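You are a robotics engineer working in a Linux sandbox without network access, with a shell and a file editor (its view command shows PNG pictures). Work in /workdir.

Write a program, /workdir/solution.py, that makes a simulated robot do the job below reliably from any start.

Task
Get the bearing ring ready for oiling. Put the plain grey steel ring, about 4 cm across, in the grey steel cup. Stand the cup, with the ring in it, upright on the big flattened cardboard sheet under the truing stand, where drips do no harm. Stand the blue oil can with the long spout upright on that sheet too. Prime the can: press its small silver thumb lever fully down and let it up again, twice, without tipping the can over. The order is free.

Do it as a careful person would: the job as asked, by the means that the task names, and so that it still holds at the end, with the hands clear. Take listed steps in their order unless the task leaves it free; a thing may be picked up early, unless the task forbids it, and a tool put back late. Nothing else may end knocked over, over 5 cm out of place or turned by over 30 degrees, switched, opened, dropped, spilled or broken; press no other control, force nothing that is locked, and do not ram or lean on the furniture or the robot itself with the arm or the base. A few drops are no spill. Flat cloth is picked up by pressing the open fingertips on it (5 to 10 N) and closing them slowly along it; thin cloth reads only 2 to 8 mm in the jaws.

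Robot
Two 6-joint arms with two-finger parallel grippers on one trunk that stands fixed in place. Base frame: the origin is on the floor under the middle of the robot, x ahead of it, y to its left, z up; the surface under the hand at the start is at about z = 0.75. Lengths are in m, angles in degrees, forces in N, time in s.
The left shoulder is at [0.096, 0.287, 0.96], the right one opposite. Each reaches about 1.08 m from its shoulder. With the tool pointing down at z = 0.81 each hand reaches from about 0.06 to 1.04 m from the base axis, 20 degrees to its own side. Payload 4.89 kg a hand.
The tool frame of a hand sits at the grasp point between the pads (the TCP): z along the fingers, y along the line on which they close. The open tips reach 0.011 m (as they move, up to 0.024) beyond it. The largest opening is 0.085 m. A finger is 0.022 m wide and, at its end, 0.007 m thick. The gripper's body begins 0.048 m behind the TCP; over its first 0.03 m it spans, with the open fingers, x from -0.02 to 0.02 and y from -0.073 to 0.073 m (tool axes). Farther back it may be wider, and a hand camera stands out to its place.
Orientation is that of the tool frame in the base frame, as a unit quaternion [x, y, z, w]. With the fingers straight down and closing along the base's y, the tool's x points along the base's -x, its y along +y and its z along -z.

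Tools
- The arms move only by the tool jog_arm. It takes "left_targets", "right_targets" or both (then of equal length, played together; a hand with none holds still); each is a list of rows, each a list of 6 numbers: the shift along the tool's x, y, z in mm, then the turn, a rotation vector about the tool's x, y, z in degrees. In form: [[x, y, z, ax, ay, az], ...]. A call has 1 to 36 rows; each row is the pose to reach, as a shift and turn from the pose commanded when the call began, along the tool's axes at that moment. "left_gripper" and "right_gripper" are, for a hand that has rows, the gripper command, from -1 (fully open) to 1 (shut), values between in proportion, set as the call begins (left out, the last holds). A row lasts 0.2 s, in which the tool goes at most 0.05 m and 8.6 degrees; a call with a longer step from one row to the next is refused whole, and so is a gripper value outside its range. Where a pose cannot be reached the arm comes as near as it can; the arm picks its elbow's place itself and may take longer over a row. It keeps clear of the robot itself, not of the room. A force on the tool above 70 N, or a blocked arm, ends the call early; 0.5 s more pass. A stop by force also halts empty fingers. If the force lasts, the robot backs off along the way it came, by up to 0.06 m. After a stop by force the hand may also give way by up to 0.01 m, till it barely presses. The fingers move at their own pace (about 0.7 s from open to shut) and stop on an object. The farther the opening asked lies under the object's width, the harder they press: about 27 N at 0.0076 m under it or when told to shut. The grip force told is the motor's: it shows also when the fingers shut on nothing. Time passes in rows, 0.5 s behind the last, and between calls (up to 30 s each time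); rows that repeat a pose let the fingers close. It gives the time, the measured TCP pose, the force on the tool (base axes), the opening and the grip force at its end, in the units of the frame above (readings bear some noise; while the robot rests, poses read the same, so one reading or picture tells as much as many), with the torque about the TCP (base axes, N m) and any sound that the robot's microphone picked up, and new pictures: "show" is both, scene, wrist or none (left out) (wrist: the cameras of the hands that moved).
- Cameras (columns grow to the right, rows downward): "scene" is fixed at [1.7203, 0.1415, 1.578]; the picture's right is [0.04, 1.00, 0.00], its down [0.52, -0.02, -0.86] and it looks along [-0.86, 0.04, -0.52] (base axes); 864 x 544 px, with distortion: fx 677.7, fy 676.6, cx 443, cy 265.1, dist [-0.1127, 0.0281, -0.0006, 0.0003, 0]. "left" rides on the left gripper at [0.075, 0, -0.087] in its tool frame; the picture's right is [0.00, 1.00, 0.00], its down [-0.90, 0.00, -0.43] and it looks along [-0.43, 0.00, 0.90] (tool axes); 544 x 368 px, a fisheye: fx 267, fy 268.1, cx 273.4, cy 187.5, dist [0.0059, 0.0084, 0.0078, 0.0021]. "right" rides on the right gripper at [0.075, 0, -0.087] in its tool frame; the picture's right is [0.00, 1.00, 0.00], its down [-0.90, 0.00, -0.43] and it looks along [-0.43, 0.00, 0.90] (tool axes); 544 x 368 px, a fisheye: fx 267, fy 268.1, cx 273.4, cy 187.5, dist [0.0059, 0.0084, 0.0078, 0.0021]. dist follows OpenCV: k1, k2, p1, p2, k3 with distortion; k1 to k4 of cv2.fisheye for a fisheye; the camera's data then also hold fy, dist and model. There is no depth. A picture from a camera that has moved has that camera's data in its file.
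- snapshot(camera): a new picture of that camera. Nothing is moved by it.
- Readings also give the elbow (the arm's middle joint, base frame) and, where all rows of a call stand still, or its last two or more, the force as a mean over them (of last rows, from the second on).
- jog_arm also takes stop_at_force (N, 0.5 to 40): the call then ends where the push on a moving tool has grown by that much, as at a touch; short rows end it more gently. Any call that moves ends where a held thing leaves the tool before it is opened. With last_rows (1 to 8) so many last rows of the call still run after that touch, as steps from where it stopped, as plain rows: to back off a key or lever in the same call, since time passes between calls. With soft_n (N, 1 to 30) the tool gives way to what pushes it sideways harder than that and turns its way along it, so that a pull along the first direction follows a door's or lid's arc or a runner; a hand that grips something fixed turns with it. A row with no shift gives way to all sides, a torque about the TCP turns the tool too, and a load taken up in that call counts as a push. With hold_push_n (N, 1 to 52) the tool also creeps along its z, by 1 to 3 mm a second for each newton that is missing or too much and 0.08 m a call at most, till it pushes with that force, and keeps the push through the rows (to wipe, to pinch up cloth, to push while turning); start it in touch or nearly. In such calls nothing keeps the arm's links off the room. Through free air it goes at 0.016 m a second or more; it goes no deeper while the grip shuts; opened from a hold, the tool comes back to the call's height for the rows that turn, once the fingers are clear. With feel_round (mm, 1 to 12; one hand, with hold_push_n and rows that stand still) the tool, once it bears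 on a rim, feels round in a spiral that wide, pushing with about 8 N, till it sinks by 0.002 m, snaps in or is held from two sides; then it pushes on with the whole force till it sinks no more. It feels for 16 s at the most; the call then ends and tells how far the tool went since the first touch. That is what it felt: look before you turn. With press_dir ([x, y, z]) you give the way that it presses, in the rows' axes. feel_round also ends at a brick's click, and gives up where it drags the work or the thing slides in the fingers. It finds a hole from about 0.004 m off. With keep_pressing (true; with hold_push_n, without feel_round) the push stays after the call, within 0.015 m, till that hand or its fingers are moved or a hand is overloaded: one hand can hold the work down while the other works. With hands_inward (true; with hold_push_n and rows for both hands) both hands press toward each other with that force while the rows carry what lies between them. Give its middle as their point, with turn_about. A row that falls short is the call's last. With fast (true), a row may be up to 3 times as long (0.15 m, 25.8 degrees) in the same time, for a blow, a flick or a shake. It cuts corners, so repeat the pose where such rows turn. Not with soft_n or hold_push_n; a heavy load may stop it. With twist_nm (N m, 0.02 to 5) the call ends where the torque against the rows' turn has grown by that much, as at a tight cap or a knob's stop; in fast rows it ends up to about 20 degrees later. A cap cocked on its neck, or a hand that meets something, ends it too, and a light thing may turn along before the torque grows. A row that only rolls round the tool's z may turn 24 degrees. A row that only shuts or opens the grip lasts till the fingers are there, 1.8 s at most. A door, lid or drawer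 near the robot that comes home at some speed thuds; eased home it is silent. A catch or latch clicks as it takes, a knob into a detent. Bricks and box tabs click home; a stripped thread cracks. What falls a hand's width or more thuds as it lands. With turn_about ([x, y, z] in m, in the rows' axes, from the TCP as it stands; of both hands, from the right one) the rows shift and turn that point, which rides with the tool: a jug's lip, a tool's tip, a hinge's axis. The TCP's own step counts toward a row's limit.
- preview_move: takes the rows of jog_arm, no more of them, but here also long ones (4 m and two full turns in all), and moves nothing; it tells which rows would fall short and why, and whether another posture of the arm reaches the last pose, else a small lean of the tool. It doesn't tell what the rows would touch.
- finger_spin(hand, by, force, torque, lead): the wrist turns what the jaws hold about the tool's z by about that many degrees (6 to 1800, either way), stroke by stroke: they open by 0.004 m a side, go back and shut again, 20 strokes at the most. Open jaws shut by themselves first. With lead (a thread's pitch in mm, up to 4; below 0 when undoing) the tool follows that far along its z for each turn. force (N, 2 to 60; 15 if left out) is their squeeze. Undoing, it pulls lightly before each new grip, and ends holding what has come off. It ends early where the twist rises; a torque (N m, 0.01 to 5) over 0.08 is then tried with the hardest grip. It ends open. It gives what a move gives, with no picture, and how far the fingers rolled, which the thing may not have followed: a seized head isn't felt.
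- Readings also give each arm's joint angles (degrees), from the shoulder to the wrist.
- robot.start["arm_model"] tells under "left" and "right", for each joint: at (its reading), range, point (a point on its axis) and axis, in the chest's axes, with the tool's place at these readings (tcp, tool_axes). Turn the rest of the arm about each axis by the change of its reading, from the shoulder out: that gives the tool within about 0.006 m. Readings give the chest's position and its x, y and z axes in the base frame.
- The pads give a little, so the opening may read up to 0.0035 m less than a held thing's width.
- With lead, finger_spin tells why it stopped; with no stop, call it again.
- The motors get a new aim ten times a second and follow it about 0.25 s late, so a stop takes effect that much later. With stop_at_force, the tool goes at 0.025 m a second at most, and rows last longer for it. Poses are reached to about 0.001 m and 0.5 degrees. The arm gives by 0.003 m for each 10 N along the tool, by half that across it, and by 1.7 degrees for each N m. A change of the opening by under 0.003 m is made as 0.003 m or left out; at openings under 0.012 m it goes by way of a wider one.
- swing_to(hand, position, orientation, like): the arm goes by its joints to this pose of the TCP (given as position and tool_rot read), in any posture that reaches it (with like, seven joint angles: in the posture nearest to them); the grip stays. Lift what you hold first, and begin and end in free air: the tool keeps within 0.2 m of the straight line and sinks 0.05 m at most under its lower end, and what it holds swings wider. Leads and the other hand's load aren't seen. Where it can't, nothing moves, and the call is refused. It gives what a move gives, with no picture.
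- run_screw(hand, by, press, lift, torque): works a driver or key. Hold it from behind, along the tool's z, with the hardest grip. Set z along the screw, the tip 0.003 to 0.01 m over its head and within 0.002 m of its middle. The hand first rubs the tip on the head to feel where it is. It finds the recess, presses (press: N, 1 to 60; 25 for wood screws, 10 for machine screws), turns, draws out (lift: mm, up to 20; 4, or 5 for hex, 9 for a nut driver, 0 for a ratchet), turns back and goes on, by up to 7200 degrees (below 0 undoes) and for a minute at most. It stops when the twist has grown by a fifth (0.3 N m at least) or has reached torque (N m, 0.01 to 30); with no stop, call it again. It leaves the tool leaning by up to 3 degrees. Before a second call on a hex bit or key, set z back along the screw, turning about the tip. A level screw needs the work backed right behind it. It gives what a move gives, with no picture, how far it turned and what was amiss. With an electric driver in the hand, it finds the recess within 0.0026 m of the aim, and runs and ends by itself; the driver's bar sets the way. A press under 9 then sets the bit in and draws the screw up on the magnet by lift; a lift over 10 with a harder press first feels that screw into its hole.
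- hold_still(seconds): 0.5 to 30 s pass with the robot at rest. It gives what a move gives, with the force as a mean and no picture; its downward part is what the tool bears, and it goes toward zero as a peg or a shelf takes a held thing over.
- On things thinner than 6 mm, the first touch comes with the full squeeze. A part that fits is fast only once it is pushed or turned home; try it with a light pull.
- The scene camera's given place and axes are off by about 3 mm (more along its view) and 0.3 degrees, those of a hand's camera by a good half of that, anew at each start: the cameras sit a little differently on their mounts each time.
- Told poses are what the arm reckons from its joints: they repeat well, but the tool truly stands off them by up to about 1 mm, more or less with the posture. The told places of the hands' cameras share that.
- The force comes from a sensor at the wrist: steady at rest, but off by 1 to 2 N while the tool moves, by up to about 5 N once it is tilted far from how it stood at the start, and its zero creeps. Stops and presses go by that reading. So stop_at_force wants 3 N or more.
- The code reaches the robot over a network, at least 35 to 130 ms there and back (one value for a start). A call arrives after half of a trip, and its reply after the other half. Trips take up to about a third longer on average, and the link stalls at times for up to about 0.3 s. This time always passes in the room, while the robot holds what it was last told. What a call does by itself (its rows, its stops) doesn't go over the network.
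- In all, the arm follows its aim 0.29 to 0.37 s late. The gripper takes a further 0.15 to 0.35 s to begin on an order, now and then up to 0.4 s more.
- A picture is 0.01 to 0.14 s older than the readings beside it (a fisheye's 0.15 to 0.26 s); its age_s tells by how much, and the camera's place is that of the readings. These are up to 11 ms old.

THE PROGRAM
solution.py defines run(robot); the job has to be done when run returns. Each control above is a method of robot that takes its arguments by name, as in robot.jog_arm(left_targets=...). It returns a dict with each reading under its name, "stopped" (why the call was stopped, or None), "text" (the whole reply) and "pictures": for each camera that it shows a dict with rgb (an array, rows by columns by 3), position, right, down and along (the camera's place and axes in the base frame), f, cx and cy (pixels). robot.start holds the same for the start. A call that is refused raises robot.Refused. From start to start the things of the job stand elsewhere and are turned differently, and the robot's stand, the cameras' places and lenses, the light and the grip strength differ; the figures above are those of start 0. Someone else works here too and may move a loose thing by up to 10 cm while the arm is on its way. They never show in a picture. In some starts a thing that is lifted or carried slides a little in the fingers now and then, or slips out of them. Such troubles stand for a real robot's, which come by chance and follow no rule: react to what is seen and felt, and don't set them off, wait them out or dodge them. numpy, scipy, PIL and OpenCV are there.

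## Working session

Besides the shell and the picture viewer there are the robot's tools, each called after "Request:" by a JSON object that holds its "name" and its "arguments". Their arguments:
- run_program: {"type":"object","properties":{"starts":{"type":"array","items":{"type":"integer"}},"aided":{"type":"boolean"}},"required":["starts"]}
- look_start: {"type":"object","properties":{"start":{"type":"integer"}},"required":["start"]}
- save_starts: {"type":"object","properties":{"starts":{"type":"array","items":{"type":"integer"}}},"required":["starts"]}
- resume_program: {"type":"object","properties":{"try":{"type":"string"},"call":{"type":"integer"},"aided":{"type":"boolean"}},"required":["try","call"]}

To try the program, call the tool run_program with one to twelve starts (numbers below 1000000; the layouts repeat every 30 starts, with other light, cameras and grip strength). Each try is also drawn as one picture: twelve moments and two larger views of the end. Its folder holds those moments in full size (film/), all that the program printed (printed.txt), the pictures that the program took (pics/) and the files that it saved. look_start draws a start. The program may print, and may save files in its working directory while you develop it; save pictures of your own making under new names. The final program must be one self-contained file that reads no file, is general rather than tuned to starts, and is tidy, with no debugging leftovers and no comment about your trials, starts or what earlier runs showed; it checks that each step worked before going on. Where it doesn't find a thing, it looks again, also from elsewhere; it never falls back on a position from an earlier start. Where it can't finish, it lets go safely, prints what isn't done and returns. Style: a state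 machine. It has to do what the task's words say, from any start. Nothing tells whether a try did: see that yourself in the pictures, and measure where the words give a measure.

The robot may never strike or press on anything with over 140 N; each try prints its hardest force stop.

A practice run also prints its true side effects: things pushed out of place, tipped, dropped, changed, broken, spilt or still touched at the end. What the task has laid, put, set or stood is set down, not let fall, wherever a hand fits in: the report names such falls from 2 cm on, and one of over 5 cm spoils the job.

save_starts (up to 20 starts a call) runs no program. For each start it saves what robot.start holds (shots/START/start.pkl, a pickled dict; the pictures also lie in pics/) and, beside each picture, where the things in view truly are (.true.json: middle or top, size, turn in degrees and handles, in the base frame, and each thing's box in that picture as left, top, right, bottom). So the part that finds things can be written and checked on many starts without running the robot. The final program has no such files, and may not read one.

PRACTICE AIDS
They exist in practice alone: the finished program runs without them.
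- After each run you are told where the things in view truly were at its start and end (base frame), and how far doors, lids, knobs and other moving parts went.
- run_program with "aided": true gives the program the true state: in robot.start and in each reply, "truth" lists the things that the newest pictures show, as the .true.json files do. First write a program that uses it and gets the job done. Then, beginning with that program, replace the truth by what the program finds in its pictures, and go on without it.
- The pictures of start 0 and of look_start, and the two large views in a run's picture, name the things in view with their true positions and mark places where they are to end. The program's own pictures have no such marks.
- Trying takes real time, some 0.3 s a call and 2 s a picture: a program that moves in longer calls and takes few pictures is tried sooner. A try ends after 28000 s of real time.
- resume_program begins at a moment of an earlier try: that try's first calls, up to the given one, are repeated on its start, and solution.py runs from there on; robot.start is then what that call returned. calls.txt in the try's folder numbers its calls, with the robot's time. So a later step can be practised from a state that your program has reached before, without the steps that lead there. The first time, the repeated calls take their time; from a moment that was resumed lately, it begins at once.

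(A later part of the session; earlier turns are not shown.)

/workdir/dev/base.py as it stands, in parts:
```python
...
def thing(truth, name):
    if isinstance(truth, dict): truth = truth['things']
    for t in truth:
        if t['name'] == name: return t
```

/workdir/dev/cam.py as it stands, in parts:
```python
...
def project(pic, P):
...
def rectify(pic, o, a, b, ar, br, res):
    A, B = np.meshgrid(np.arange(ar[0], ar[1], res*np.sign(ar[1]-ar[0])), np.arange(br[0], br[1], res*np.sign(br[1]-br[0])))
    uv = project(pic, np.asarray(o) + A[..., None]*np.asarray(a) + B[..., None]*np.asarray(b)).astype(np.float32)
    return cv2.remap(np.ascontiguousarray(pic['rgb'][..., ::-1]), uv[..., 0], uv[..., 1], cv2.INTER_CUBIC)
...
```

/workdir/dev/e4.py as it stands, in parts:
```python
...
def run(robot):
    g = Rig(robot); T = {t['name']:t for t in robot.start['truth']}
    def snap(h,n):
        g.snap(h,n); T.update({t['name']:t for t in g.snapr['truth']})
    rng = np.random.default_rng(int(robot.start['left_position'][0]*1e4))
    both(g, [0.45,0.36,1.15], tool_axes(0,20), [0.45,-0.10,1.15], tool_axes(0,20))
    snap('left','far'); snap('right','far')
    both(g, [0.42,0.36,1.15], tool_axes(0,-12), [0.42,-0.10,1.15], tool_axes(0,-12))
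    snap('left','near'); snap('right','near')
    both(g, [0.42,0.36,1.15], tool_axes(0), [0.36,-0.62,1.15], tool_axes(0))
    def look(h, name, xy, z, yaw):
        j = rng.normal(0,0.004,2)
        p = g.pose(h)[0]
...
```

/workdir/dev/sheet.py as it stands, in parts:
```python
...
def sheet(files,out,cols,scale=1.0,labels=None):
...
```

View /workdir/view/a.png

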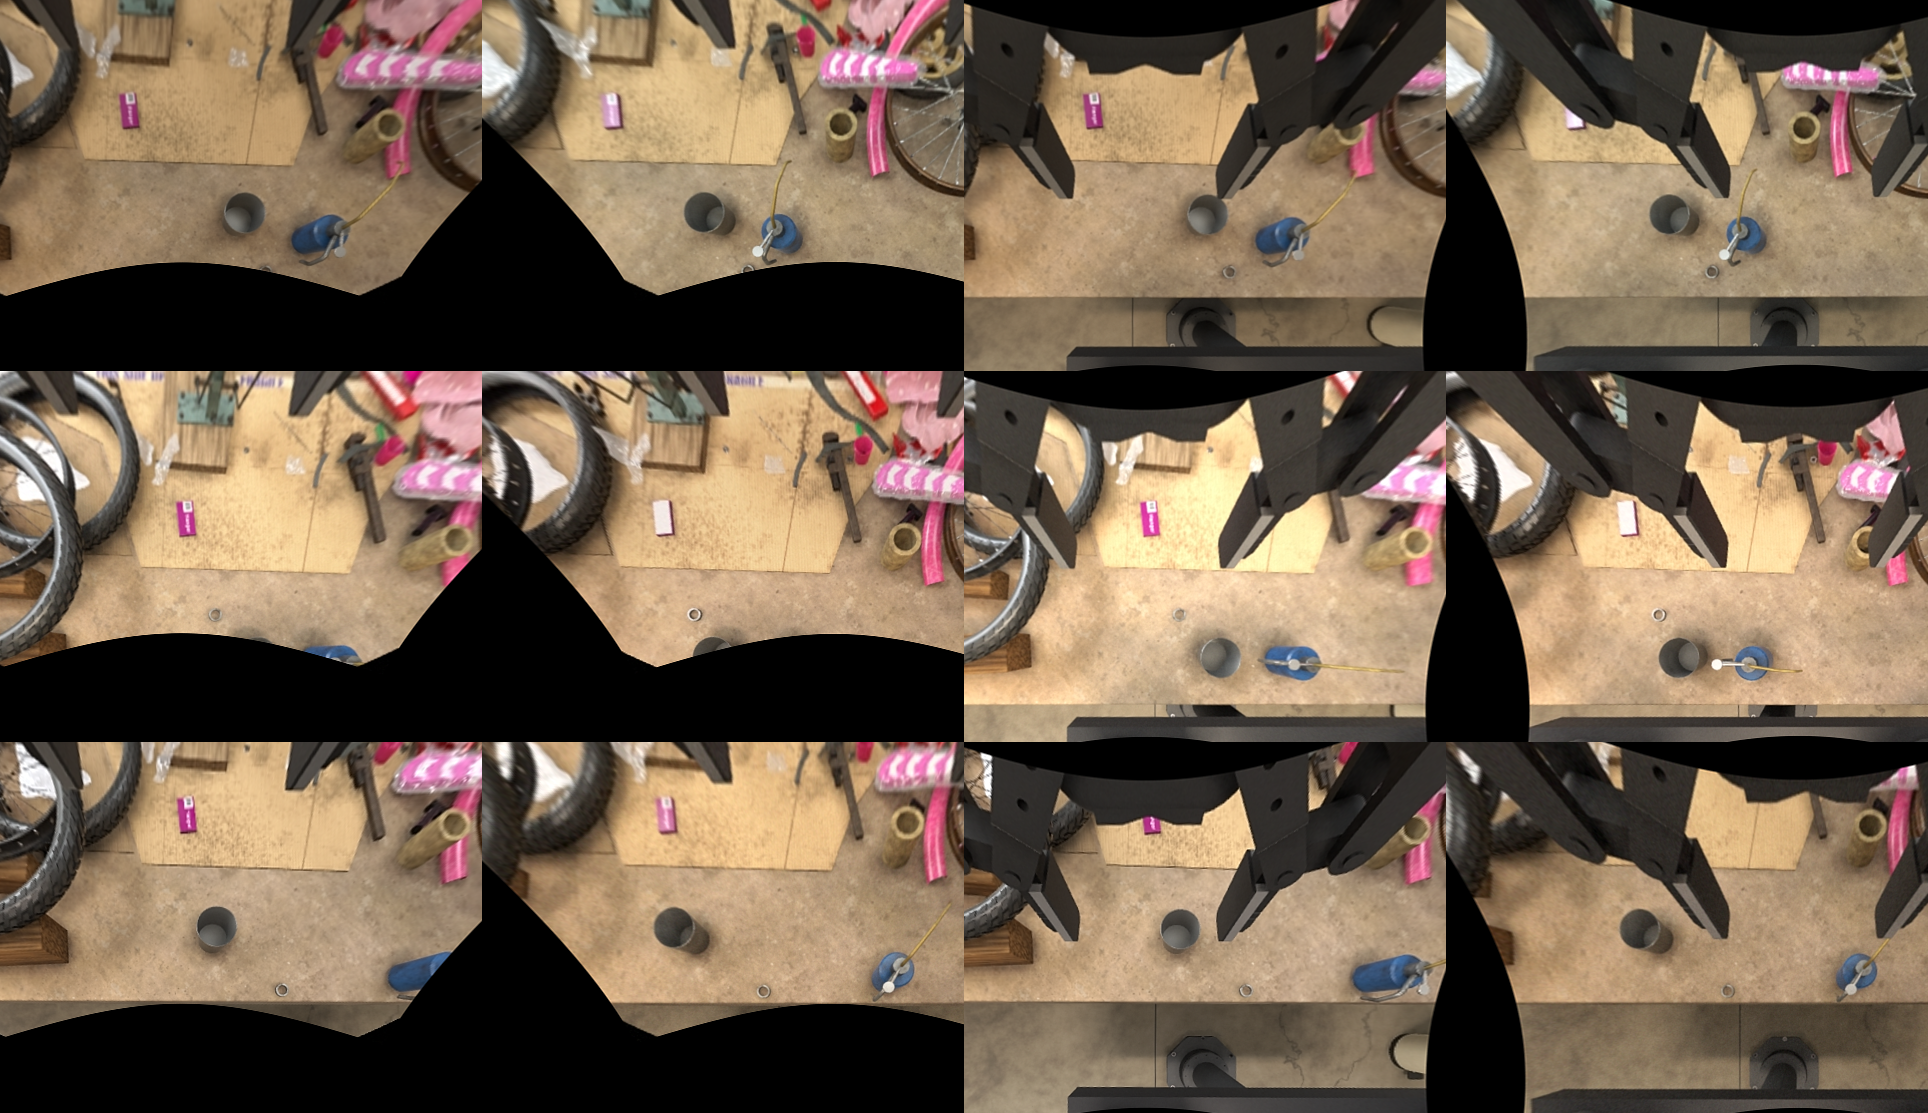

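```bash
cd /workdir/dev; cat > v2.py <<'E'
from cam import *; from sheet import *
import sys
for s in range(30,42):
    L=pickle.load(open(f'../runs/007_start{s}/log.pkl','rb'))
    T=L[0]['T']; c=np.array(T['flattened carton']['centre'])
    for l in (L[0],L[1],L[3]):
        def reg(x0,x1,y0,y1):
            im=rectify(l['pic'],[c[0],c[1],0.75],[1,0,0],[0,1,0],(x0,x1),(y0,y1),0.003)[...,::-1].astype(np.float32)
            im=cv2.GaussianBlur(im,(0,0),2).reshape(-1,3); im=im[im.sum(1)>150]
            lg=np.log(im+4); a=lg[:,0]-lg[:,2]; b=lg[:,1]-lg[:,2]; return "%3d %3d %3d a%.2f±%.2f b%.2f±%.2f"%(*np.median(im,0),np.median(a),a.std(),np.median(b),b.std())
        if s%2==0 or s==33: print(s,l['cam'][0],l['name'][0],'table',reg(-0.37,-0.29,-0.25,0.25),'| sheet',reg(-0.26,-0.15,-0.22,0.05))
ims=[]
for s in range(30,42):
    L=pickle.load(open(f'../runs/007_start{s}/log.pkl','rb'))
    T=L[0]['T']; c=np.array(T['bearing ring']['centre']); c[2]=0.757
    for i in (2,3,4,5):
        ims.append(rectify(L[i]['pic'],c,[0,-1,0],[1,0,0],(-0.04,0.04),(0.04,-0.04),0.0006))
sheet(ims,'../view/a.png',12)
E
python3 v2.py
```

```text
30 l f table 148 126 100 a0.38±0.04 b0.23±0.02 | sheet 181 149 106 a0.52±0.01 b0.33±0.01
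30 r f table 175 156 126 a0.32±0.04 b0.20±0.02 | sheet 214 183 133 a0.46±0.01 b0.31±0.01
30 r n table 189 166 134 a0.32±0.05 b0.20±0.03 | sheet 200 172 127 a0.44±0.09 b0.30±0.06
32 l f table 169 137 102 a0.48±0.03 b0.28±0.02 | sheet 201 158 107 a0.61±0.01 b0.38±0.01
32 r f table 196 159 118 a0.49±0.02 b0.29±0.02 | sheet 230 182 122 a0.62±0.01 b0.39±0.01
32 r n table 193 157 117 a0.48±0.03 b0.28±0.02 | sheet 222 176 118 a0.60±0.11 b0.38±0.08
33 l f table 213 182 147 a0.36±0.02 b0.21±0.02 | sheet 244 209 154 a0.45±0.02 b0.30±0.00
33 r f table 211 176 140 a0.39±0.02 b0.22±0.02 | sheet 236 200 146 a0.47±0.02 b0.31±0.01
33 r n table 231 194 155 a0.39±0.02 b0.22±0.02 | sheet 247 211 155 a0.42±0.08 b0.29±0.07
34 l f table 198 159 123 a0.47±0.03 b0.25±0.02 | sheet 230 179 125 a0.59±0.01 b0.35±0.01
34 r f table 177 151 118 a0.40±0.03 b0.24±0.02 | sheet 204 169 119 a0.52±0.01 b0.34±0.01
34 r n table 187 160 125 a0.39±0.03 b0.24±0.02 | sheet 212 176 125 a0.51±0.09 b0.34±0.06
36 l f table 195 173 142 a0.30±0.03 b0.19±0.02 | sheet 234 200 150 a0.44±0.01 b0.29±0.00
36 r f table 166 140 113 a0.37±0.03 b0.21±0.02 | sheet 201 165 120 a0.50±0.01 b0.31±0.00
36 r n table 175 148 119 a0.37±0.03 b0.20±0.02 | sheet 203 167 121 a0.49±0.11 b0.30±0.07
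38 l f table 191 169 141 a0.29±0.03 b0.17±0.02 | sheet 224 194 146 a0.42±0.01 b0.28±0.00
38 r f table 220 191 155 a0.33±0.03 b0.20±0.02 | sheet 251 220 162 a0.43±0.03 b0.30±0.00
38 r n table 203 176 143 a0.34±0.02 b0.20±0.02 | sheet 229 194 143 a0.45±0.15 b0.30±0.10
40 l f table 198 179 151 a0.26±0.02 b0.16±0.02 | sheet 233 205 156 a0.39±0.01 b0.27±0.01
40 r f table 187 161 132 a0.34±0.02 b0.19±0.01 | sheet 221 186 137 a0.46±0.01 b0.30±0.01
40 r n table 206 176 143 a0.35±0.04 b0.20±0.03 | sheet 227 192 141 a0.44±0.10 b0.29±0.07
```

View /workdir/view/a.png

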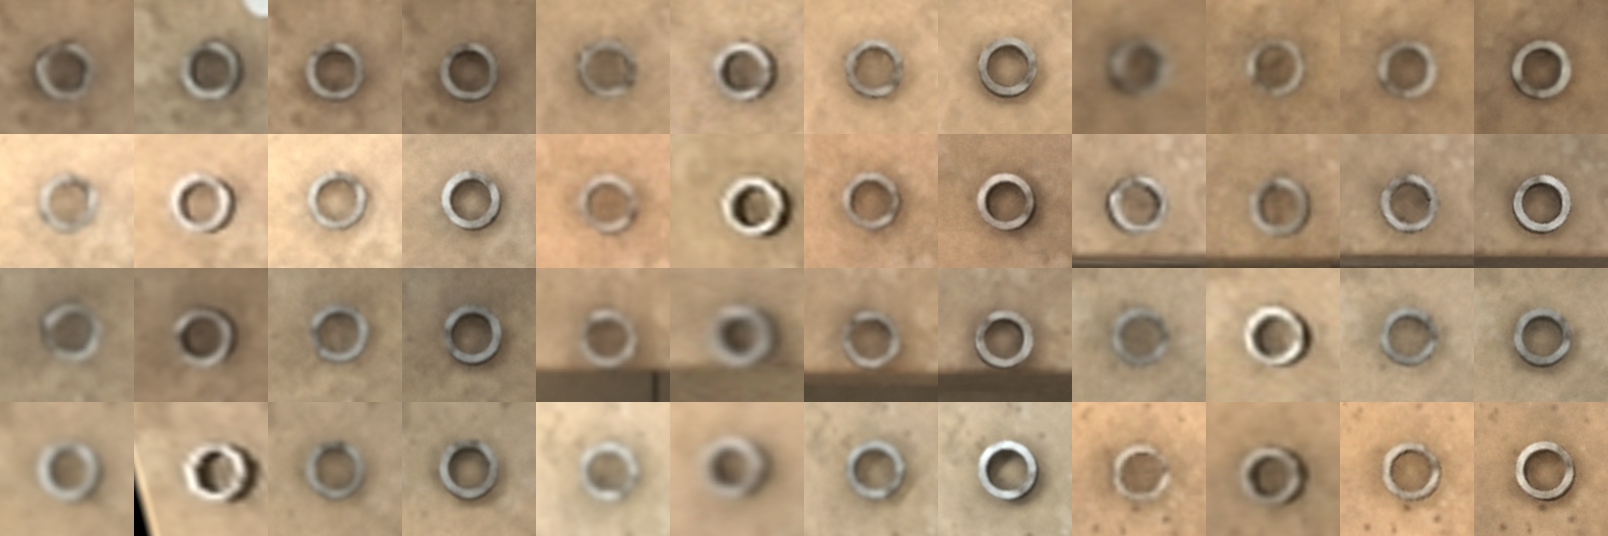

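```bash
cd /workdir/dev; cat > p1_head.py <<'E'
"""Get the bearing ring ready for oiling.

A state machine surveys the bench with the hand cameras, stands the oil can on the cardboard sheet
and primes it there, lays the ring in the cup, stands the cup on the sheet and inspects the result.
Lengths are in metres and angles in degrees, in the base frame; heights are measured from the bench.
"""
import math
from dataclasses import dataclass, replace

import cv2
import numpy as np
from scipy import ndimage
from scipy.spatial.transform import Rotation

BENCH = 0.75
SHEET_THICKNESS = 0.004

# Shapes of the things. An outline is a stack of (height, radius) circles about an upright axis.
RING_HEIGHT, RING_RADIUS, RING_WALL = 0.007, 0.0175, 0.005
CUP_HEIGHT, CUP_RADIUS, CUP_FOOT = 0.060, 0.048, 0.040
CUP_OUTLINE = ((0.0, CUP_FOOT), (CUP_HEIGHT, CUP_RADIUS))
CAN_SHOULDER, CAN_RADIUS = 0.080, 0.0378
CAN_OUTLINE = ((0.002, CAN_RADIUS), (CAN_SHOULDER, CAN_RADIUS))
# Parts of the can as (distance from its axis toward the spout, height).
SPOUT = np.array([(0.012, 0.135), (0.058, 0.168), (0.095, 0.172), (0.112, 0.164)])
LEVER_PIVOT, LEVER_PAD, PAD_RADIUS = np.array([-0.007, 0.110]), np.array([-0.057, 0.129]), 0.011


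def unit(degrees):
    """Level unit vectors for one or many headings."""
    angle = np.radians(degrees)
    return np.stack([np.cos(angle), np.sin(angle)], -1)


def bearing(vector):
    return np.degrees(np.arctan2(vector[..., 1], vector[..., 0]))


def wrap(degrees):
    return (degrees + 180.0) % 360.0 - 180.0


def norm(vector):
    return np.linalg.norm(vector, axis=-1)


def above(xy, height):
    """Points at a height over the bench."""
    xy = np.asarray(xy, float)
    return np.concatenate([xy, np.broadcast_to(BENCH + np.asarray(height), xy.shape[:-1])[..., None]], -1)


E
cat > p2_vision.py <<'E'
# ---------------------------------------------------------------- seeing

@dataclass(frozen=True)
class Thing:
    """A sighting: where the thing's axis stands, how well it matched, and where the can's spout points."""
    xy: np.ndarray
    quality: float
    heading: float = 0.0


class Grid:
    """Square cells over a part of the bench; the first index runs along x, the second along y."""

    def __init__(self, low, high, cell):
        self.low, self.cell = np.asarray(low, float), cell
        axes = [np.arange(a, b, cell) for a, b in zip(low, high)]
        self.xy = np.stack(np.meshgrid(*axes, indexing="ij"), -1)

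    @classmethod
    def around(cls, xy, reach, cell):
        return cls(np.asarray(xy) - reach, np.asarray(xy) + reach, cell)

    def read(self, values, xy):
        """The values of the cells in which the points lie."""
        index = np.rint((np.asarray(xy) - self.low) / self.cell).astype(int)
        index = np.clip(index, 0, np.array(values.shape) - 1)
        return values[index[..., 0], index[..., 1]]

    def shifted(self, values, offset):
        """For each cell, the value found at the given offset from it."""
        shift = np.float32([[1, 0, -offset[1] / self.cell], [0, 1, -offset[0] / self.cell]])
        return cv2.warpAffine(values, shift, values.shape[::-1], borderValue=np.nan)

    def peaks(self, score, spacing, count):
        """The places and values of the highest local maxima."""
        top = (score == ndimage.maximum_filter(score, int(spacing / self.cell) | 1)) & (score > 0)
        order = np.argsort(-score[top])[:count]
        return list(zip(self.xy[top][order], score[top][order]))


class View:
    """A picture of a hand camera, taken with open fingers, as colour ratios that ignore the exposure."""

    def __init__(self, picture):
        self.picture = picture
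        self.eye = np.asarray(picture["position"], float)
        self.axes = np.array([picture["right"], picture["down"], picture["along"]], float)
        colour = np.log(cv2.GaussianBlur(picture["rgb"].astype(np.float32), (0, 0), 0.7) + 6.0)
        rows, columns = np.indices(colour.shape[:2])
        side, down = (columns - picture["cx"]) / picture["f"], (rows - picture["cy"]) / picture["fy"]
        clear_of_fingers = (down < 0.14) | ((np.abs(side) < 0.28) & (down < 0.56))
        colour[~(clear_of_fingers & (np.hypot(side, down) < 1.05))] = np.nan
        red, green, blue = np.moveaxis(colour, -1, 0)
        self.light, self.warm, self.yellow = green.copy(), red - blue, green - blue

    def sample(self, channel, points):
        """The channel's values where the points appear; NaN where they are out of sight."""
        x, y, z = np.moveaxis((points - self.eye) @ self.axes.T, -1, 0)
        off_axis = np.hypot(x, y) + 1e-12
        angle = np.arctan2(off_axis, z)
        scale = angle * np.polyval([*self.picture["dist"][::-1], 1.0], angle ** 2) / off_axis
        column = self.picture["cx"] + self.picture["f"] * x * scale
        row = self.picture["cy"] + self.picture["fy"] * y * scale
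        return ndimage.map_coordinates(channel, [row, column], order=1, cval=np.nan)

    def silhouette(self, xy, outline, normals):
        """Where the edge of a round upright thing appears, as points in the plane of its top."""
        drop = self.eye[2] - BENCH
        edges = []
        for height, radius in outline:
            scale = (drop - outline[-1][0]) / (drop - height)
            edges.append(self.eye[:2] + (xy - self.eye[:2] + radius * normals) * scale)
        edges = np.array(edges)
        return edges[(edges * normals).sum(-1).argmax(0), np.arange(len(normals))]


def all_round(contrasts, share):
    """The contrast that all but a share of the directions reach."""
    return np.sort(np.nan_to_num(contrasts, nan=-1.0), 0)[int(share * len(contrasts))]


def fit_outline(view, channel, xy, outline, least_step):
    """Fit a round thing inside which the channel is low; the quality is the share of its edge that was seen."""
    normals = unit(np.arange(0.0, 360.0, 6.0))
    pixel = norm(view.eye - above(xy, outline[-1][0])) / view.picture["f"]
    tolerance = max(0.001, 1.2 * pixel)
    for search in (0.016, 0.008, 0.005):
        offsets = np.linspace(-search, search, 41)
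        lines = view.silhouette(xy, outline, normals)[:, None] + offsets[:, None] * normals[:, None]
        outside, inside = (view.sample(channel, above(lines + side * 2 * tolerance * normals[:, None], outline[-1][0]))
                           for side in (1, -1))
        steps = ndimage.gaussian_filter1d(np.nan_to_num(outside - inside), 1.5, axis=1)
        found, strong = offsets[steps.argmax(1)], steps.max(1) > least_step
        shift = np.zeros(2)
        for spread in (search, search / 2, 2 * tolerance, tolerance, tolerance):
            weight = strong / (1 + ((found - normals @ shift) / spread) ** 2)
            shift = np.linalg.lstsq(normals * weight[:, None], found * weight, rcond=None)[0]
        xy = xy + shift
    return Thing(xy, float(np.mean(strong & (np.abs(found - normals @ shift) < 1.5 * tolerance))))


def find_round(view, channel, area, outline, least_step):
    """The best match in the area for a round upright thing inside which the channel is low."""
    height, radius = outline[-1]
    grid = Grid(area[0] - radius, area[1] + radius, 0.003)
    plan = cv2.blur(view.sample(channel, above(grid.xy, height)), (3, 3))
    steps = np.array([grid.shifted(plan, 1.25 * radius * way) - grid.shifted(plan, 0.75 * radius * way)
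                      for way in unit(np.arange(0.0, 360.0, 22.5))])
    score = np.clip(np.nan_to_num(steps), -least_step, 2 * least_step).mean(0)
    fits = [fit_outline(view, channel, xy, outline, least_step) for xy, _ in grid.peaks(score, radius, 5)]
    return sorted(fits, key=lambda fit: -fit.quality)


def inside_tone(view, channel, thing, height, radius):
    """The channel's typical value on a circle about the thing's axis."""
    values = view.sample(channel, above(thing.xy + radius * unit(np.arange(0.0, 360.0, 15.0)), height))
    return np.median(np.nan_to_num(values, nan=9.0))


def find_cup(view, area):
    """The cup is a disc of the right size that is greyer than what it stands on."""
    for cup in find_round(view, view.warm + 0.2 * view.light, area, CUP_OUTLINE, 0.08):
        tones = [inside_tone(view, view.warm, cup, CUP_HEIGHT, share * CUP_RADIUS) for share in (0.3, 0.8)]
        if cup.quality > 0.5 and all(-0.2 < tone < 0.35 for tone in tones):
            return cup
    return None


def find_can(view, area):
    """The can is a blue cylinder; its brass spout and its grey lever pad tell which way it faces."""
    for can in find_round(view, np.maximum(view.warm, -0.5), area, CAN_OUTLINE, 0.25):
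        if can.quality > 0.5 and inside_tone(view, view.warm, can, CAN_SHOULDER, 0.8 * CAN_RADIUS) < -0.1:
            heading, strength = spout_heading(view, can.xy)
            if strength > 0.04:
                return replace(can, heading=heading)
    return None


def spout_heading(view, xy):
    """The heading at which a yellow ridge follows the spout's curve, and how plain the ridge is."""
    headings = np.arange(-180.0, 180.0, 0.5)
    ahead, aside = unit(headings)[:, None], unit(headings + 90.0)[:, None]
    along = np.linspace(SPOUT[0, 0], SPOUT[-1, 0], 30)
    line, height = xy + along[:, None] * ahead, np.interp(along, *SPOUT.T)
    middle, left, right = (view.sample(view.yellow, above(line + side * aside, height)) for side in (0, 0.007, -0.007))
    ridge = np.clip(np.nan_to_num(middle - np.maximum(left, right)), 0.0, 0.4).mean(1)
    ridge = ndimage.gaussian_filter1d(ridge, 2.0, mode="wrap")
    return headings[ridge.argmax()], ridge.max()


def ring_sightings(view, area, floor=0.0):
    """Places where a thin circle of the ring's size is greyer than the ground inside and outside of it."""
    fine = norm(area[1] - area[0]) < 0.5
    grid = Grid(area[0] - 2 * RING_RADIUS, area[1] + 2 * RING_RADIUS, 0.0007 if fine else 0.0015)
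    plan = view.sample(view.warm - 0.3 * view.light, above(grid.xy, floor + 0.8 * RING_HEIGHT))
    plan = cv2.GaussianBlur(plan, (0, 0), 0.001 / grid.cell)
    middle = RING_RADIUS - RING_WALL / 2
    dips = np.array([np.minimum(grid.shifted(plan, (middle - 0.007) * way), grid.shifted(plan, (middle + 0.007) * way))
                     - grid.shifted(plan, middle * way) for way in unit(np.arange(0.0, 360.0, 22.5))])
    score = np.minimum(np.nan_to_num(dips).mean(0), 2 * all_round(dips, 0.2))
    return [Thing(xy, float(value)) for xy, value in grid.peaks(score, RING_RADIUS, 4)]


E
cat > data.py <<'E'
import pickle, glob, numpy as np
def truth(T):
    can=T['oil can']; a=np.radians(can['yaw']); e=np.array([np.cos(a),np.sin(a)])
    return dict(can=np.array(can['centre'][:2])-0.016*e, yaw=can['yaw'], cup=np.array(T['steel soaking cup']['centre'][:2]), ring=np.array(T['bearing ring']['centre'][:2]), sheet=np.array(T['flattened carton']['centre'][:2]))
def runs():
    for s in range(30,42):
        L=pickle.load(open(f'/workdir/runs/007_start{s}/log.pkl','rb'))
        yield s,L,truth(L[0]['T'])
E
cat > t1.py <<'E'
import time
exec(open('p1_head.py').read()+open('p2_vision.py').read())
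from data import *
A=np.array([[0.18,-0.45],[0.75,0.75]])
for s,L,T in runs():
    out=[];t=time.time()
    for l in L:
        v=View(l['pic']); n=l['name']
        for k in ('can','cup','ring'):
            if n not in('near',) and not n.startswith(k): continue
            area=A if n=='near' else np.array([T[k]-0.12,T[k]+0.12])
            if k=='ring':
                r=ring_sightings(v,area); g=[x for x in r if norm(x.xy-T[k])<0.01]; b=[x for x in r if norm(x.xy-T[k])>=0.01]
                out.append((k,'%s %.2f/%.2f'%(np.round((g[0].xy-T[k])*1e3).astype(int) if g else '-',g[0].quality if g else 0,b[0].quality if b else 0)))
            else:
                r=(find_can if k=='can' else find_cup)(v,area)
                out.append((k,'None' if r is None else '%s q%.2f'%(np.round((r.xy-T[k])*1e3).astype(int),r.quality)+(' %.1f'%wrap(r.heading-T['yaw']) if k=='can' else '')))
    for k in ('can','cup','ring'): print(s,k,' | '.join(o[1] for o in out if o[0]==k))
print(time.time()-t)
E
python3 t1.py | sort -k2,2 -s
```

```text
0.5834634304046631
30 can [-2 -2] q0.85 126.5 | None | [ 1 -3] q0.63 -0.5 | None
31 can None | [-4  1] q0.88 -1.5 | [-2  1] q0.73 0.5 | [-2  1] q0.75 0.0
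32 can None | [5 4] q0.87 -23.0 | [-1 -4] q0.60 -0.5 | [ 0 -4] q0.53 -1.0
33 can [ 1 -3] q0.83 -0.5 | None | [ 1 -2] q0.60 -0.5 | [ 1 -3] q0.57 -0.5
34 can [0 0] q0.87 -2.0 | [-1 -4] q0.88 1.0 | [2 0] q0.67 0.5 | [2 0] q0.68 0.0
35 can None | [ 0 -7] q0.82 0.5 | [ 0 -4] q0.58 -0.5 | None
36 can None | None | [-1  1] q0.57 1.0 | None
37 can [-2 -2] q0.85 1.5 | None | [ 3 -2] q0.67 -1.0 | [ 3 -1] q0.60 -1.5
38 can [ 1 -1] q0.80 -0.5 | None | [-1 -2] q0.65 -0.5 | [-1 -3] q0.55 -0.5
39 can None | [ 0 -3] q0.92 -0.5 | [-1 -4] q0.72 -0.5 | [-1 -3] q0.73 0.0
40 can None | None | None | None
41 can None | None | None | None
30 cup None | [-1 -6] q0.78 | [-2 -1] q1.00 | [-1 -1] q1.00
31 cup [-1 -4] q1.00 | None | [ 0 -1] q1.00 | [1 0] q0.98
32 cup [ 1 -2] q0.98 | [ 0 -3] q0.73 | [ 1 -2] q1.00 | [ 1 -1] q0.92
33 cup [ 0 -1] q0.98 | [ 0 -1] q0.88 | None | None
34 cup None | [ -2 -10] q0.77 | [ 0 -1] q1.00 | [-1  0] q0.72
35 cup None | None | [-1 -1] q1.00 | [-2 -1] q0.62
36 cup None | [-1 -2] q0.90 | None | None
37 cup None | [ 0 -3] q0.90 | None | None
38 cup [1 0] q0.72 | [-1 -2] q0.87 | [ 1 -2] q1.00 | [ 1 -2] q0.90
39 cup [-1 -4] q1.00 | [ 1 -5] q0.88 | [ 0 -1] q1.00 | None
40 cup [-2 -4] q0.97 | [1 0] q0.68 | [-1 -2] q1.00 | [-1 -1] q1.00
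41 cup [-2 -1] q1.00 | None | [-2 -1] q1.00 | None
30 ring [-2  0] 0.14/0.01 | [-2 -4] 0.15/0.01 | [-2  0] 0.23/0.01 | [-2  0] 0.24/0.01
31 ring [ 0 -4] 0.09/0.01 | [-1 -1] 0.18/0.03 | [ 0 -2] 0.18/0.01 | [ 1 -2] 0.24/0.00
32 ring [ 2 -3] 0.10/0.01 | [ 0 -1] 0.14/0.01 | [-1  0] 0.22/0.01 | [ 0 -1] 0.35/0.01
33 ring [ 1 -1] 0.08/0.01 | [-1  4] 0.18/0.01 | [1 0] 0.16/0.01 | [1 0] 0.26/0.01
34 ring [ 0 -1] 0.16/0.02 | [-3 -6] 0.22/0.02 | [1 1] 0.22/0.02 | [0 0] 0.33/0.01
35 ring [-1 -1] 0.16/0.02 | [-2 -2] 0.15/0.01 | [-1 -2] 0.24/0.00 | [ 0 -1] 0.36/0.01
36 ring [ 2 -3] 0.13/0.05 | [-2  1] 0.18/0.01 | [ 2 -2] 0.22/0.00 | [ 2 -2] 0.30/0.01
37 ring [-1 -2] 0.19/0.01 | [0 2] 0.16/0.01 | [-2  0] 0.21/0.00 | [-2  0] 0.28/0.01
38 ring [-1 -1] 0.11/0.02 | [-1  3] 0.20/0.01 | [ 0 -1] 0.17/0.01 | [ 0 -1] 0.24/0.00
39 ring [0 1] 0.19/0.01 | [-1 -4] 0.15/0.02 | [0 0] 0.17/0.01 | [2 0] 0.23/0.01
40 ring [-1 -3] 0.16/0.01 | [2 6] 0.12/0.01 | [ 0 -2] 0.24/0.01 | [ 0 -1] 0.34/0.00
41 ring [-2 -1] 0.17/0.01 | [-4  5] 0.16/0.01 | [ 0 -2] 0.26/0.01 | [ 0 -2] 0.35/0.01
```

```bash
cd /workdir/dev; sed -i 's/plan = cv2.blur(view.sample(channel, above(grid.xy, height)), (3, 3))/plan = cv2.GaussianBlur(view.sample(channel, above(grid.xy, height)), (3, 3), 0)/' p2_vision.py; python3 t1.py | sort -k2,2 -s | grep -v ring
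```

```text
0.5706849098205566
30 can [-2 -2] q0.85 126.5 | [-1 -4] q0.80 -0.5 | [ 1 -3] q0.63 -0.5 | [ 1 -3] q0.53 -0.5
31 can None | [-4  1] q0.88 -1.5 | [-2  1] q0.73 0.5 | [-2  1] q0.75 0.0
32 can None | [5 4] q0.87 -23.0 | [-1 -4] q0.65 -0.5 | [ 0 -4] q0.57 -0.5
33 can [ 1 -3] q0.83 -0.5 | [-2  1] q0.73 1.0 | [ 1 -2] q0.60 -0.5 | [ 1 -2] q0.55 -0.5
34 can [0 0] q0.87 -2.0 | [-1 -4] q0.88 1.0 | [2 0] q0.67 0.5 | [2 0] q0.67 0.0
35 can [-2 -1] q0.87 125.0 | [ 0 -7] q0.83 0.5 | [ 0 -4] q0.58 -0.5 | None
36 can [ 1 -4] q0.82 -133.0 | [-1 -2] q0.93 0.0 | [-1  1] q0.57 1.0 | None
37 can [-2 -2] q0.85 1.5 | [3 0] q0.92 -2.5 | [ 3 -2] q0.67 -1.0 | [ 3 -1] q0.60 -1.5
38 can [ 1 -1] q0.80 -0.5 | [-2 -1] q0.95 1.0 | [-1 -2] q0.65 -0.5 | [-1 -3] q0.52 -0.5
39 can [ 1 -3] q0.92 -0.5 | [ 0 -3] q0.92 -0.5 | [-1 -4] q0.70 -0.5 | [-1 -3] q0.77 0.0
40 can None | [3 3] q0.82 -1.0 | [4 3] q0.60 -1.5 | None
41 can None | [0 3] q0.88 0.5 | None | None
30 cup [-2  0] q0.65 | [-1 -6] q0.78 | [-2 -1] q1.00 | [-1 -1] q1.00
31 cup [-1 -4] q1.00 | [-3  0] q1.00 | [ 0 -1] q1.00 | [1 0] q0.98
32 cup [ 1 -2] q0.98 | [ 0 -3] q0.72 | [ 1 -2] q1.00 | [ 1 -1] q0.90
33 cup [ 0 -1] q0.98 | [ 0 -1] q0.88 | [ 0 -1] q1.00 | [ 0 -1] q1.00
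34 cup [1 0] q1.00 | [ -2 -10] q0.77 | [ 0 -1] q1.00 | [-1  0] q0.72
35 cup [-3 -2] q0.87 | None | [-1 -1] q1.00 | [-1 -1] q0.72
36 cup [ 1 -3] q0.97 | [-1 -2] q0.90 | [ 1 -2] q1.00 | [ 1 -2] q1.00
37 cup [-1 -1] q1.00 | [ 0 -3] q0.90 | [-1 -1] q1.00 | [-3 -1] q0.58
38 cup [1 0] q0.72 | [-1 -2] q0.87 | [ 1 -2] q1.00 | [ 1 -2] q0.92
39 cup [-1 -4] q1.00 | [ 1 -5] q0.88 | [ 0 -1] q1.00 | [1 0] q1.00
40 cup [-2 -4] q0.97 | [1 0] q0.68 | [-1 -2] q1.00 | [-1 -1] q1.00
41 cup [-2 -1] q1.00 | [-2  0] q1.00 | [-2 -1] q1.00 | [-1 -1] q0.90
```

```bash
cd /workdir/dev; cat > v3.py <<'E'
exec(open('p1_head.py').read()+open('p2_vision.py').read())
from data import *; from sheet import *; from cam import project
ims=[]
for s,L,T in runs():
    if s not in (30,35,36,37,40,41): continue
    for i,k,o in ((9,'can',CAN_OUTLINE),(7,'cup',CUP_OUTLINE)):
        v=View(L[i]['pic']); im=cv2.resize(L[i]['pic']['rgb'][...,::-1],None,fx=2,fy=2,interpolation=cv2.INTER_CUBIC)
        n=unit(np.arange(0,360,6.))
        for p in project(v.picture,above(v.silhouette(T[k],o,n),o[-1][0])): cv2.circle(im,tuple(np.rint(p*2+.5).astype(int)),1,(0,255,0),-1)
        ims.append(im[100:560,320:780].copy())
sheet(ims,'../view/a.png',4)
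E
python3 v3.py
```

```text
(no output)
```

View /workdir/view/a.png

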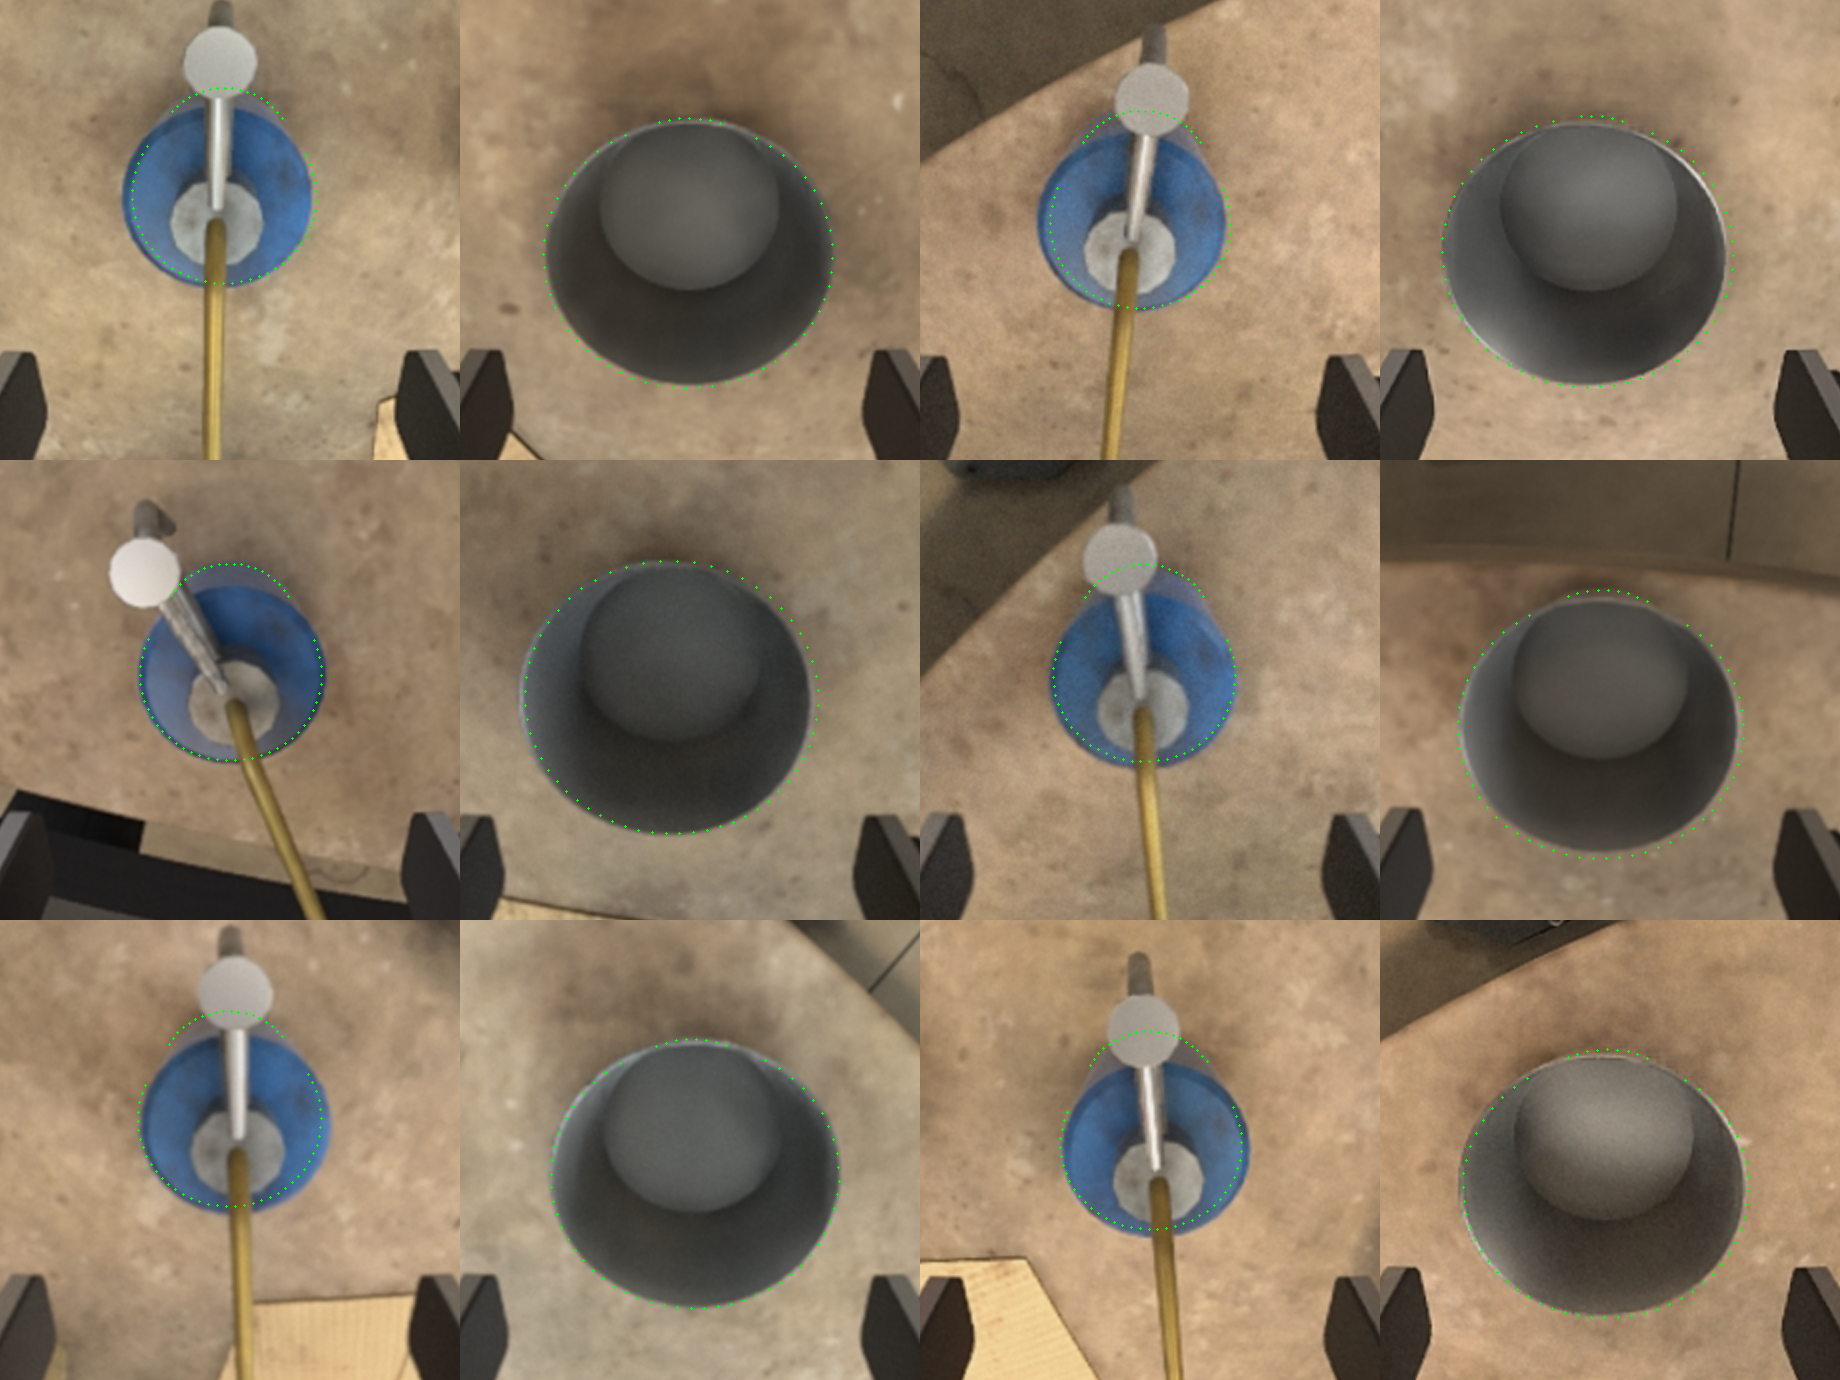

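```bash
cd /workdir/dev; python3 - <<'E'
s=open('p1_head.py').read()
s=s.replace("CUP_HEIGHT, CUP_RADIUS, CUP_FOOT = 0.060, 0.048, 0.040","CUP_HEIGHT, CUP_RADIUS, CUP_FOOT = 0.060, 0.0475, 0.040")
s=s.replace("CUP_OUTLINE = ((0.0, CUP_FOOT), (CUP_HEIGHT, CUP_RADIUS))\n","")
s=s.replace("CAN_SHOULDER, CAN_RADIUS = 0.080, 0.0378\nCAN_OUTLINE = ((0.002, CAN_RADIUS), (CAN_SHOULDER, CAN_RADIUS))\n","CAN_SHOULDER, CAN_RADIUS = 0.080, 0.039\n")
s=s.replace("# Shapes of the things. An outline is a stack of (height, radius) circles about an upright axis.","# Shapes of the things.")
open('p1_head.py','w').write(s)
s=open('p2_vision.py').read()
a=s.index("    def silhouette"); b=s.index("def inside_tone")
s=s[:a].rstrip()+'''


def fit_top_edge(view, channel, xy, shape, least_step):
    """Fit the top edge of a round upright thing inside which the channel is low.

    Where the thing's own wall lies behind the edge, the edge is not used. The quality is the share of the rest found.
    """
    height, radius, foot = shape
    normals = unit(np.arange(0.0, 360.0, 5.0))
    tolerance = max(0.001, 1.2 * norm(view.eye - above(xy, height)) / view.picture["f"])
    shrink = height / (view.eye[2] - BENCH)
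    wall_showing = shrink * normals @ (view.eye[:2] - xy) + foot * (1 - shrink) - radius
    normals = normals[wall_showing < tolerance]
    terms = np.column_stack([normals, np.ones(len(normals))])
    for search in (0.014, 0.007, 0.005):
        offsets = np.linspace(-search, search, 41)
        outside, inside = (view.sample(channel, above(xy + (radius + gap + offsets[:, None]) * normals[:, None], height))
                           for gap in (1.5 * tolerance, -1.5 * tolerance))
        steps = ndimage.gaussian_filter1d(np.nan_to_num(outside - inside), 1.5, axis=1)
        found, strong = offsets[steps.argmax(1)], steps.max(1) > least_step
        change = np.zeros(3)
        for spread in (search, search / 2, 2 * tolerance, tolerance, tolerance):
            weight = strong / (1 + ((found - terms @ change) / spread) ** 2)
            known_radius = np.diag([0.01, 0.01, 4.0])
            change = np.linalg.solve((terms.T * weight) @ terms + known_radius, (terms.T * weight) @ found)
        xy = xy + change[:2]
    on_edge = strong & (np.abs(found - terms @ change) < 1.5 * tolerance)
    return Thing(xy, float(on_edge.mean()) if abs(change[2]) < 0.002 + tolerance else 0.0)


def find_round(view, channel, area, shape, least_step):
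    """Matches in the area for a round upright thing inside which the channel is low, the best first."""
    height, radius, _ = shape
    grid = Grid(area[0] - radius, area[1] + radius, 0.003)
    plan = cv2.GaussianBlur(view.sample(channel, above(grid.xy, height)), (3, 3), 0)
    steps = np.array([grid.shifted(plan, 1.25 * radius * way) - grid.shifted(plan, 0.75 * radius * way)
                      for way in unit(np.arange(0.0, 360.0, 22.5))])
    score = np.clip(np.nan_to_num(steps), -least_step, 2 * least_step).mean(0)
    fits = [fit_top_edge(view, channel, xy, shape, least_step) for xy, _ in grid.peaks(score, radius, 6)]
    return sorted(fits, key=lambda fit: -fit.quality)


'''+s[b:]
s=s.replace("area, CUP_OUTLINE, 0.08","area, (CUP_HEIGHT, CUP_RADIUS, CUP_FOOT), 0.08").replace("area, CAN_OUTLINE, 0.25","area, (CAN_SHOULDER, CAN_RADIUS, CAN_RADIUS), 0.2")
s=s.replace("all_round(dips, 0.2))","np.sort(np.nan_to_num(dips, nan=-1.0), 0)[3])")
open('p2_vision.py','w').write(s)
E
cat > t2.py <<'E'
exec(open('p1_head.py').read()+open('p2_vision.py').read())
from data import *
A=np.array([[0.18,-0.45],[0.9,0.75]])
for k in ('can','cup'):
  for s,L,T in runs():
    out=[]
    for l in L:
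        v=View(l['pic']); n=l['name']
        if n not in('near',) and not n.startswith(k): continue
        r=(find_can if k=='can' else find_cup)(v,A)
        if r is None: out.append('None'); continue
        e=(r.xy-T[k])*1e3
        if k=='can': e=np.array([e@unit(T['yaw']),e@unit(T['yaw']+90)])
        o='%4.1f %4.1f q%.2f'%(*e,r.quality)
        if k=='can': o+=' %4.1f s%.2f'%(wrap(r.heading-T['yaw']),spout_heading(v,r.xy)[1])
        else:
            f=[x.quality for x in find_round(v, v.warm + 0.2 * v.light, A, (CUP_HEIGHT, CUP_RADIUS, CUP_FOOT), 0.08) if norm(x.xy-T[k])>0.02]
            o+=' /%.2f t%.2f'%(max(f+[0]),inside_tone(v,v.warm,r,CUP_HEIGHT,0.8*CUP_RADIUS))
        out.append(o)
    print(s,k,' | '.join(out))
E
python3 t2.py
```

```text
30 can -27.2 30.1 q0.78 -20.5 s0.04 |  1.0 -4.6 q0.81  0.0 s0.17 |  0.4 -3.1 q0.94  0.0 s0.22 |  0.9 -2.9 q0.94  0.0 s0.20
31 can None |  3.3 -2.8 q0.81 -0.5 s0.17 |  0.4 -0.8 q0.94  0.5 s0.29 |  0.4 -0.9 q0.94  0.0 s0.29
32 can None | -6.3  4.2 q0.91 -23.0 s0.21 |  3.0 -0.8 q0.94  0.0 s0.22 |  3.2 -0.8 q0.94  0.5 s0.22
33 can  2.2 -0.3 q0.75  0.5 s0.16 |  0.4 -0.8 q0.94  0.5 s0.25 |  0.9 -0.2 q0.94  0.0 s0.25 |  1.3 -0.1 q0.92  0.0 s0.27
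34 can  1.4  0.1 q0.78 -2.0 s0.13 | -3.3  3.9 q0.95  0.5 s0.19 | -1.8 -2.3 q0.94  0.5 s0.22 | -2.1 -2.2 q0.94  0.5 s0.22
35 can -0.9 -1.9 q0.79 125.5 s0.06 |  2.4 -5.0 q0.95 -0.5 s0.07 |  0.0 -4.0 q0.94  0.0 s0.26 |  0.4 -3.8 q0.94  0.0 s0.28
36 can  3.7  4.0 q0.68 -133.5 s0.08 |  1.8  0.5 q0.92  0.5 s0.21 | -0.5  0.4 q0.94  0.0 s0.28 | -0.0  0.4 q0.92  0.0 s0.28
37 can -27.1 28.8 q0.78 -18.5 s0.05 |  2.1 -0.7 q0.88 -1.0 s0.20 |  2.1 -0.6 q0.94 -0.5 s0.24 |  2.0 -0.5 q0.92 -0.5 s0.26
38 can -0.6  0.5 q0.74  0.0 s0.15 |  3.4  0.0 q0.88  0.0 s0.26 |  0.7 -1.5 q0.94  0.5 s0.27 |  1.4 -1.6 q0.92  0.5 s0.27
39 can  2.6  0.6 q0.93  0.0 s0.15 |  4.5  0.2 q0.88 -0.5 s0.29 |  2.2 -0.5 q0.92  0.0 s0.23 |  2.5 -0.8 q0.92  0.0 s0.23
40 can -1.2 -8.9 q0.62 104.5 s0.04 |  1.9  2.4 q0.93 -0.5 s0.15 |  1.9  2.8 q0.94 -1.0 s0.21 |  2.2  2.6 q0.94 -0.5 s0.21
41 can None |  2.2  1.0 q0.79  0.5 s0.20 |  1.8  1.7 q0.94  0.0 s0.26 |  2.5  1.9 q0.94  0.5 s0.24
30 cup -3.1  0.6 q0.77 /0.51 t0.08 | -3.4 -6.1 q0.89 /0.00 t0.08 | -1.6 -1.5 q1.00 /0.00 t0.12 | -1.4 -0.9 q1.00 /0.00 t0.12
31 cup -1.2 -6.3 q1.00 /0.71 t0.13 | -3.1 -0.4 q1.00 /0.00 t0.12 |  0.3 -1.5 q1.00 /0.00 t0.14 |  0.7 -0.3 q1.00 /0.00 t0.15
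32 cup  0.1 -2.8 q1.00 /0.59 t0.19 |  0.4 -2.5 q1.00 /0.47 t0.23 |  1.3 -1.9 q1.00 /0.00 t0.21 |  1.4 -1.4 q1.00 /0.00 t0.21
33 cup -0.5 -1.3 q1.00 /0.00 t0.09 | -0.6 -0.1 q1.00 /0.00 t0.13 | -0.3 -1.1 q1.00 /0.00 t0.09 | -0.0 -1.0 q1.00 /0.00 t0.08
34 cup  0.6 -0.3 q1.00 /0.00 t0.20 | -2.0 -8.5 q1.00 /0.00 t0.14 | -0.3 -0.6 q1.00 /0.00 t0.22 | -0.5 -0.4 q1.00 /0.00 t0.22
35 cup -3.2 -2.1 q1.00 /0.00 t0.06 | None | -1.2 -1.2 q1.00 /0.00 t0.06 | -0.8 -0.8 q1.00 /0.00 t0.06
36 cup  1.2 -2.6 q1.00 /0.76 t0.03 | -1.4 -1.4 q1.00 /0.00 t0.10 |  1.2 -2.5 q1.00 /0.00 t0.00 |  0.4 -2.1 q1.00 /0.00 t0.00
37 cup -2.2 -0.2 q1.00 /0.00 t0.14 |  0.2 -2.9 q1.00 /0.00 t0.10 | -1.3 -1.2 q1.00 /0.00 t0.12 | -1.4 -0.9 q1.00 /0.00 t0.09
38 cup  0.6 -0.7 q1.00 /0.00 t0.01 | -1.4 -1.0 q1.00 /0.00 t0.06 |  1.0 -1.7 q1.00 /0.00 t0.02 |  1.1 -1.6 q1.00 /0.00 t0.03
39 cup -1.3 -3.8 q1.00 /0.00 t0.05 |  0.5 -5.2 q1.00 /0.95 t0.07 | -0.5 -0.8 q1.00 /0.00 t0.08 |  0.5 -0.6 q1.00 /0.00 t0.05
40 cup -2.7 -5.3 q1.00 /0.00 t0.01 |  1.0  1.3 q1.00 /0.00 t0.11 | -0.8 -2.2 q1.00 /0.00 t0.01 | -0.8 -0.8 q1.00 /0.00 t0.02
41 cup -2.6 -2.1 q1.00 /0.44 t0.19 | -1.9  0.0 q1.00 /0.00 t0.18 | -1.6 -0.9 q1.00 /0.00 t0.18 | -1.4 -0.8 q1.00 /0.00 t0.16
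```

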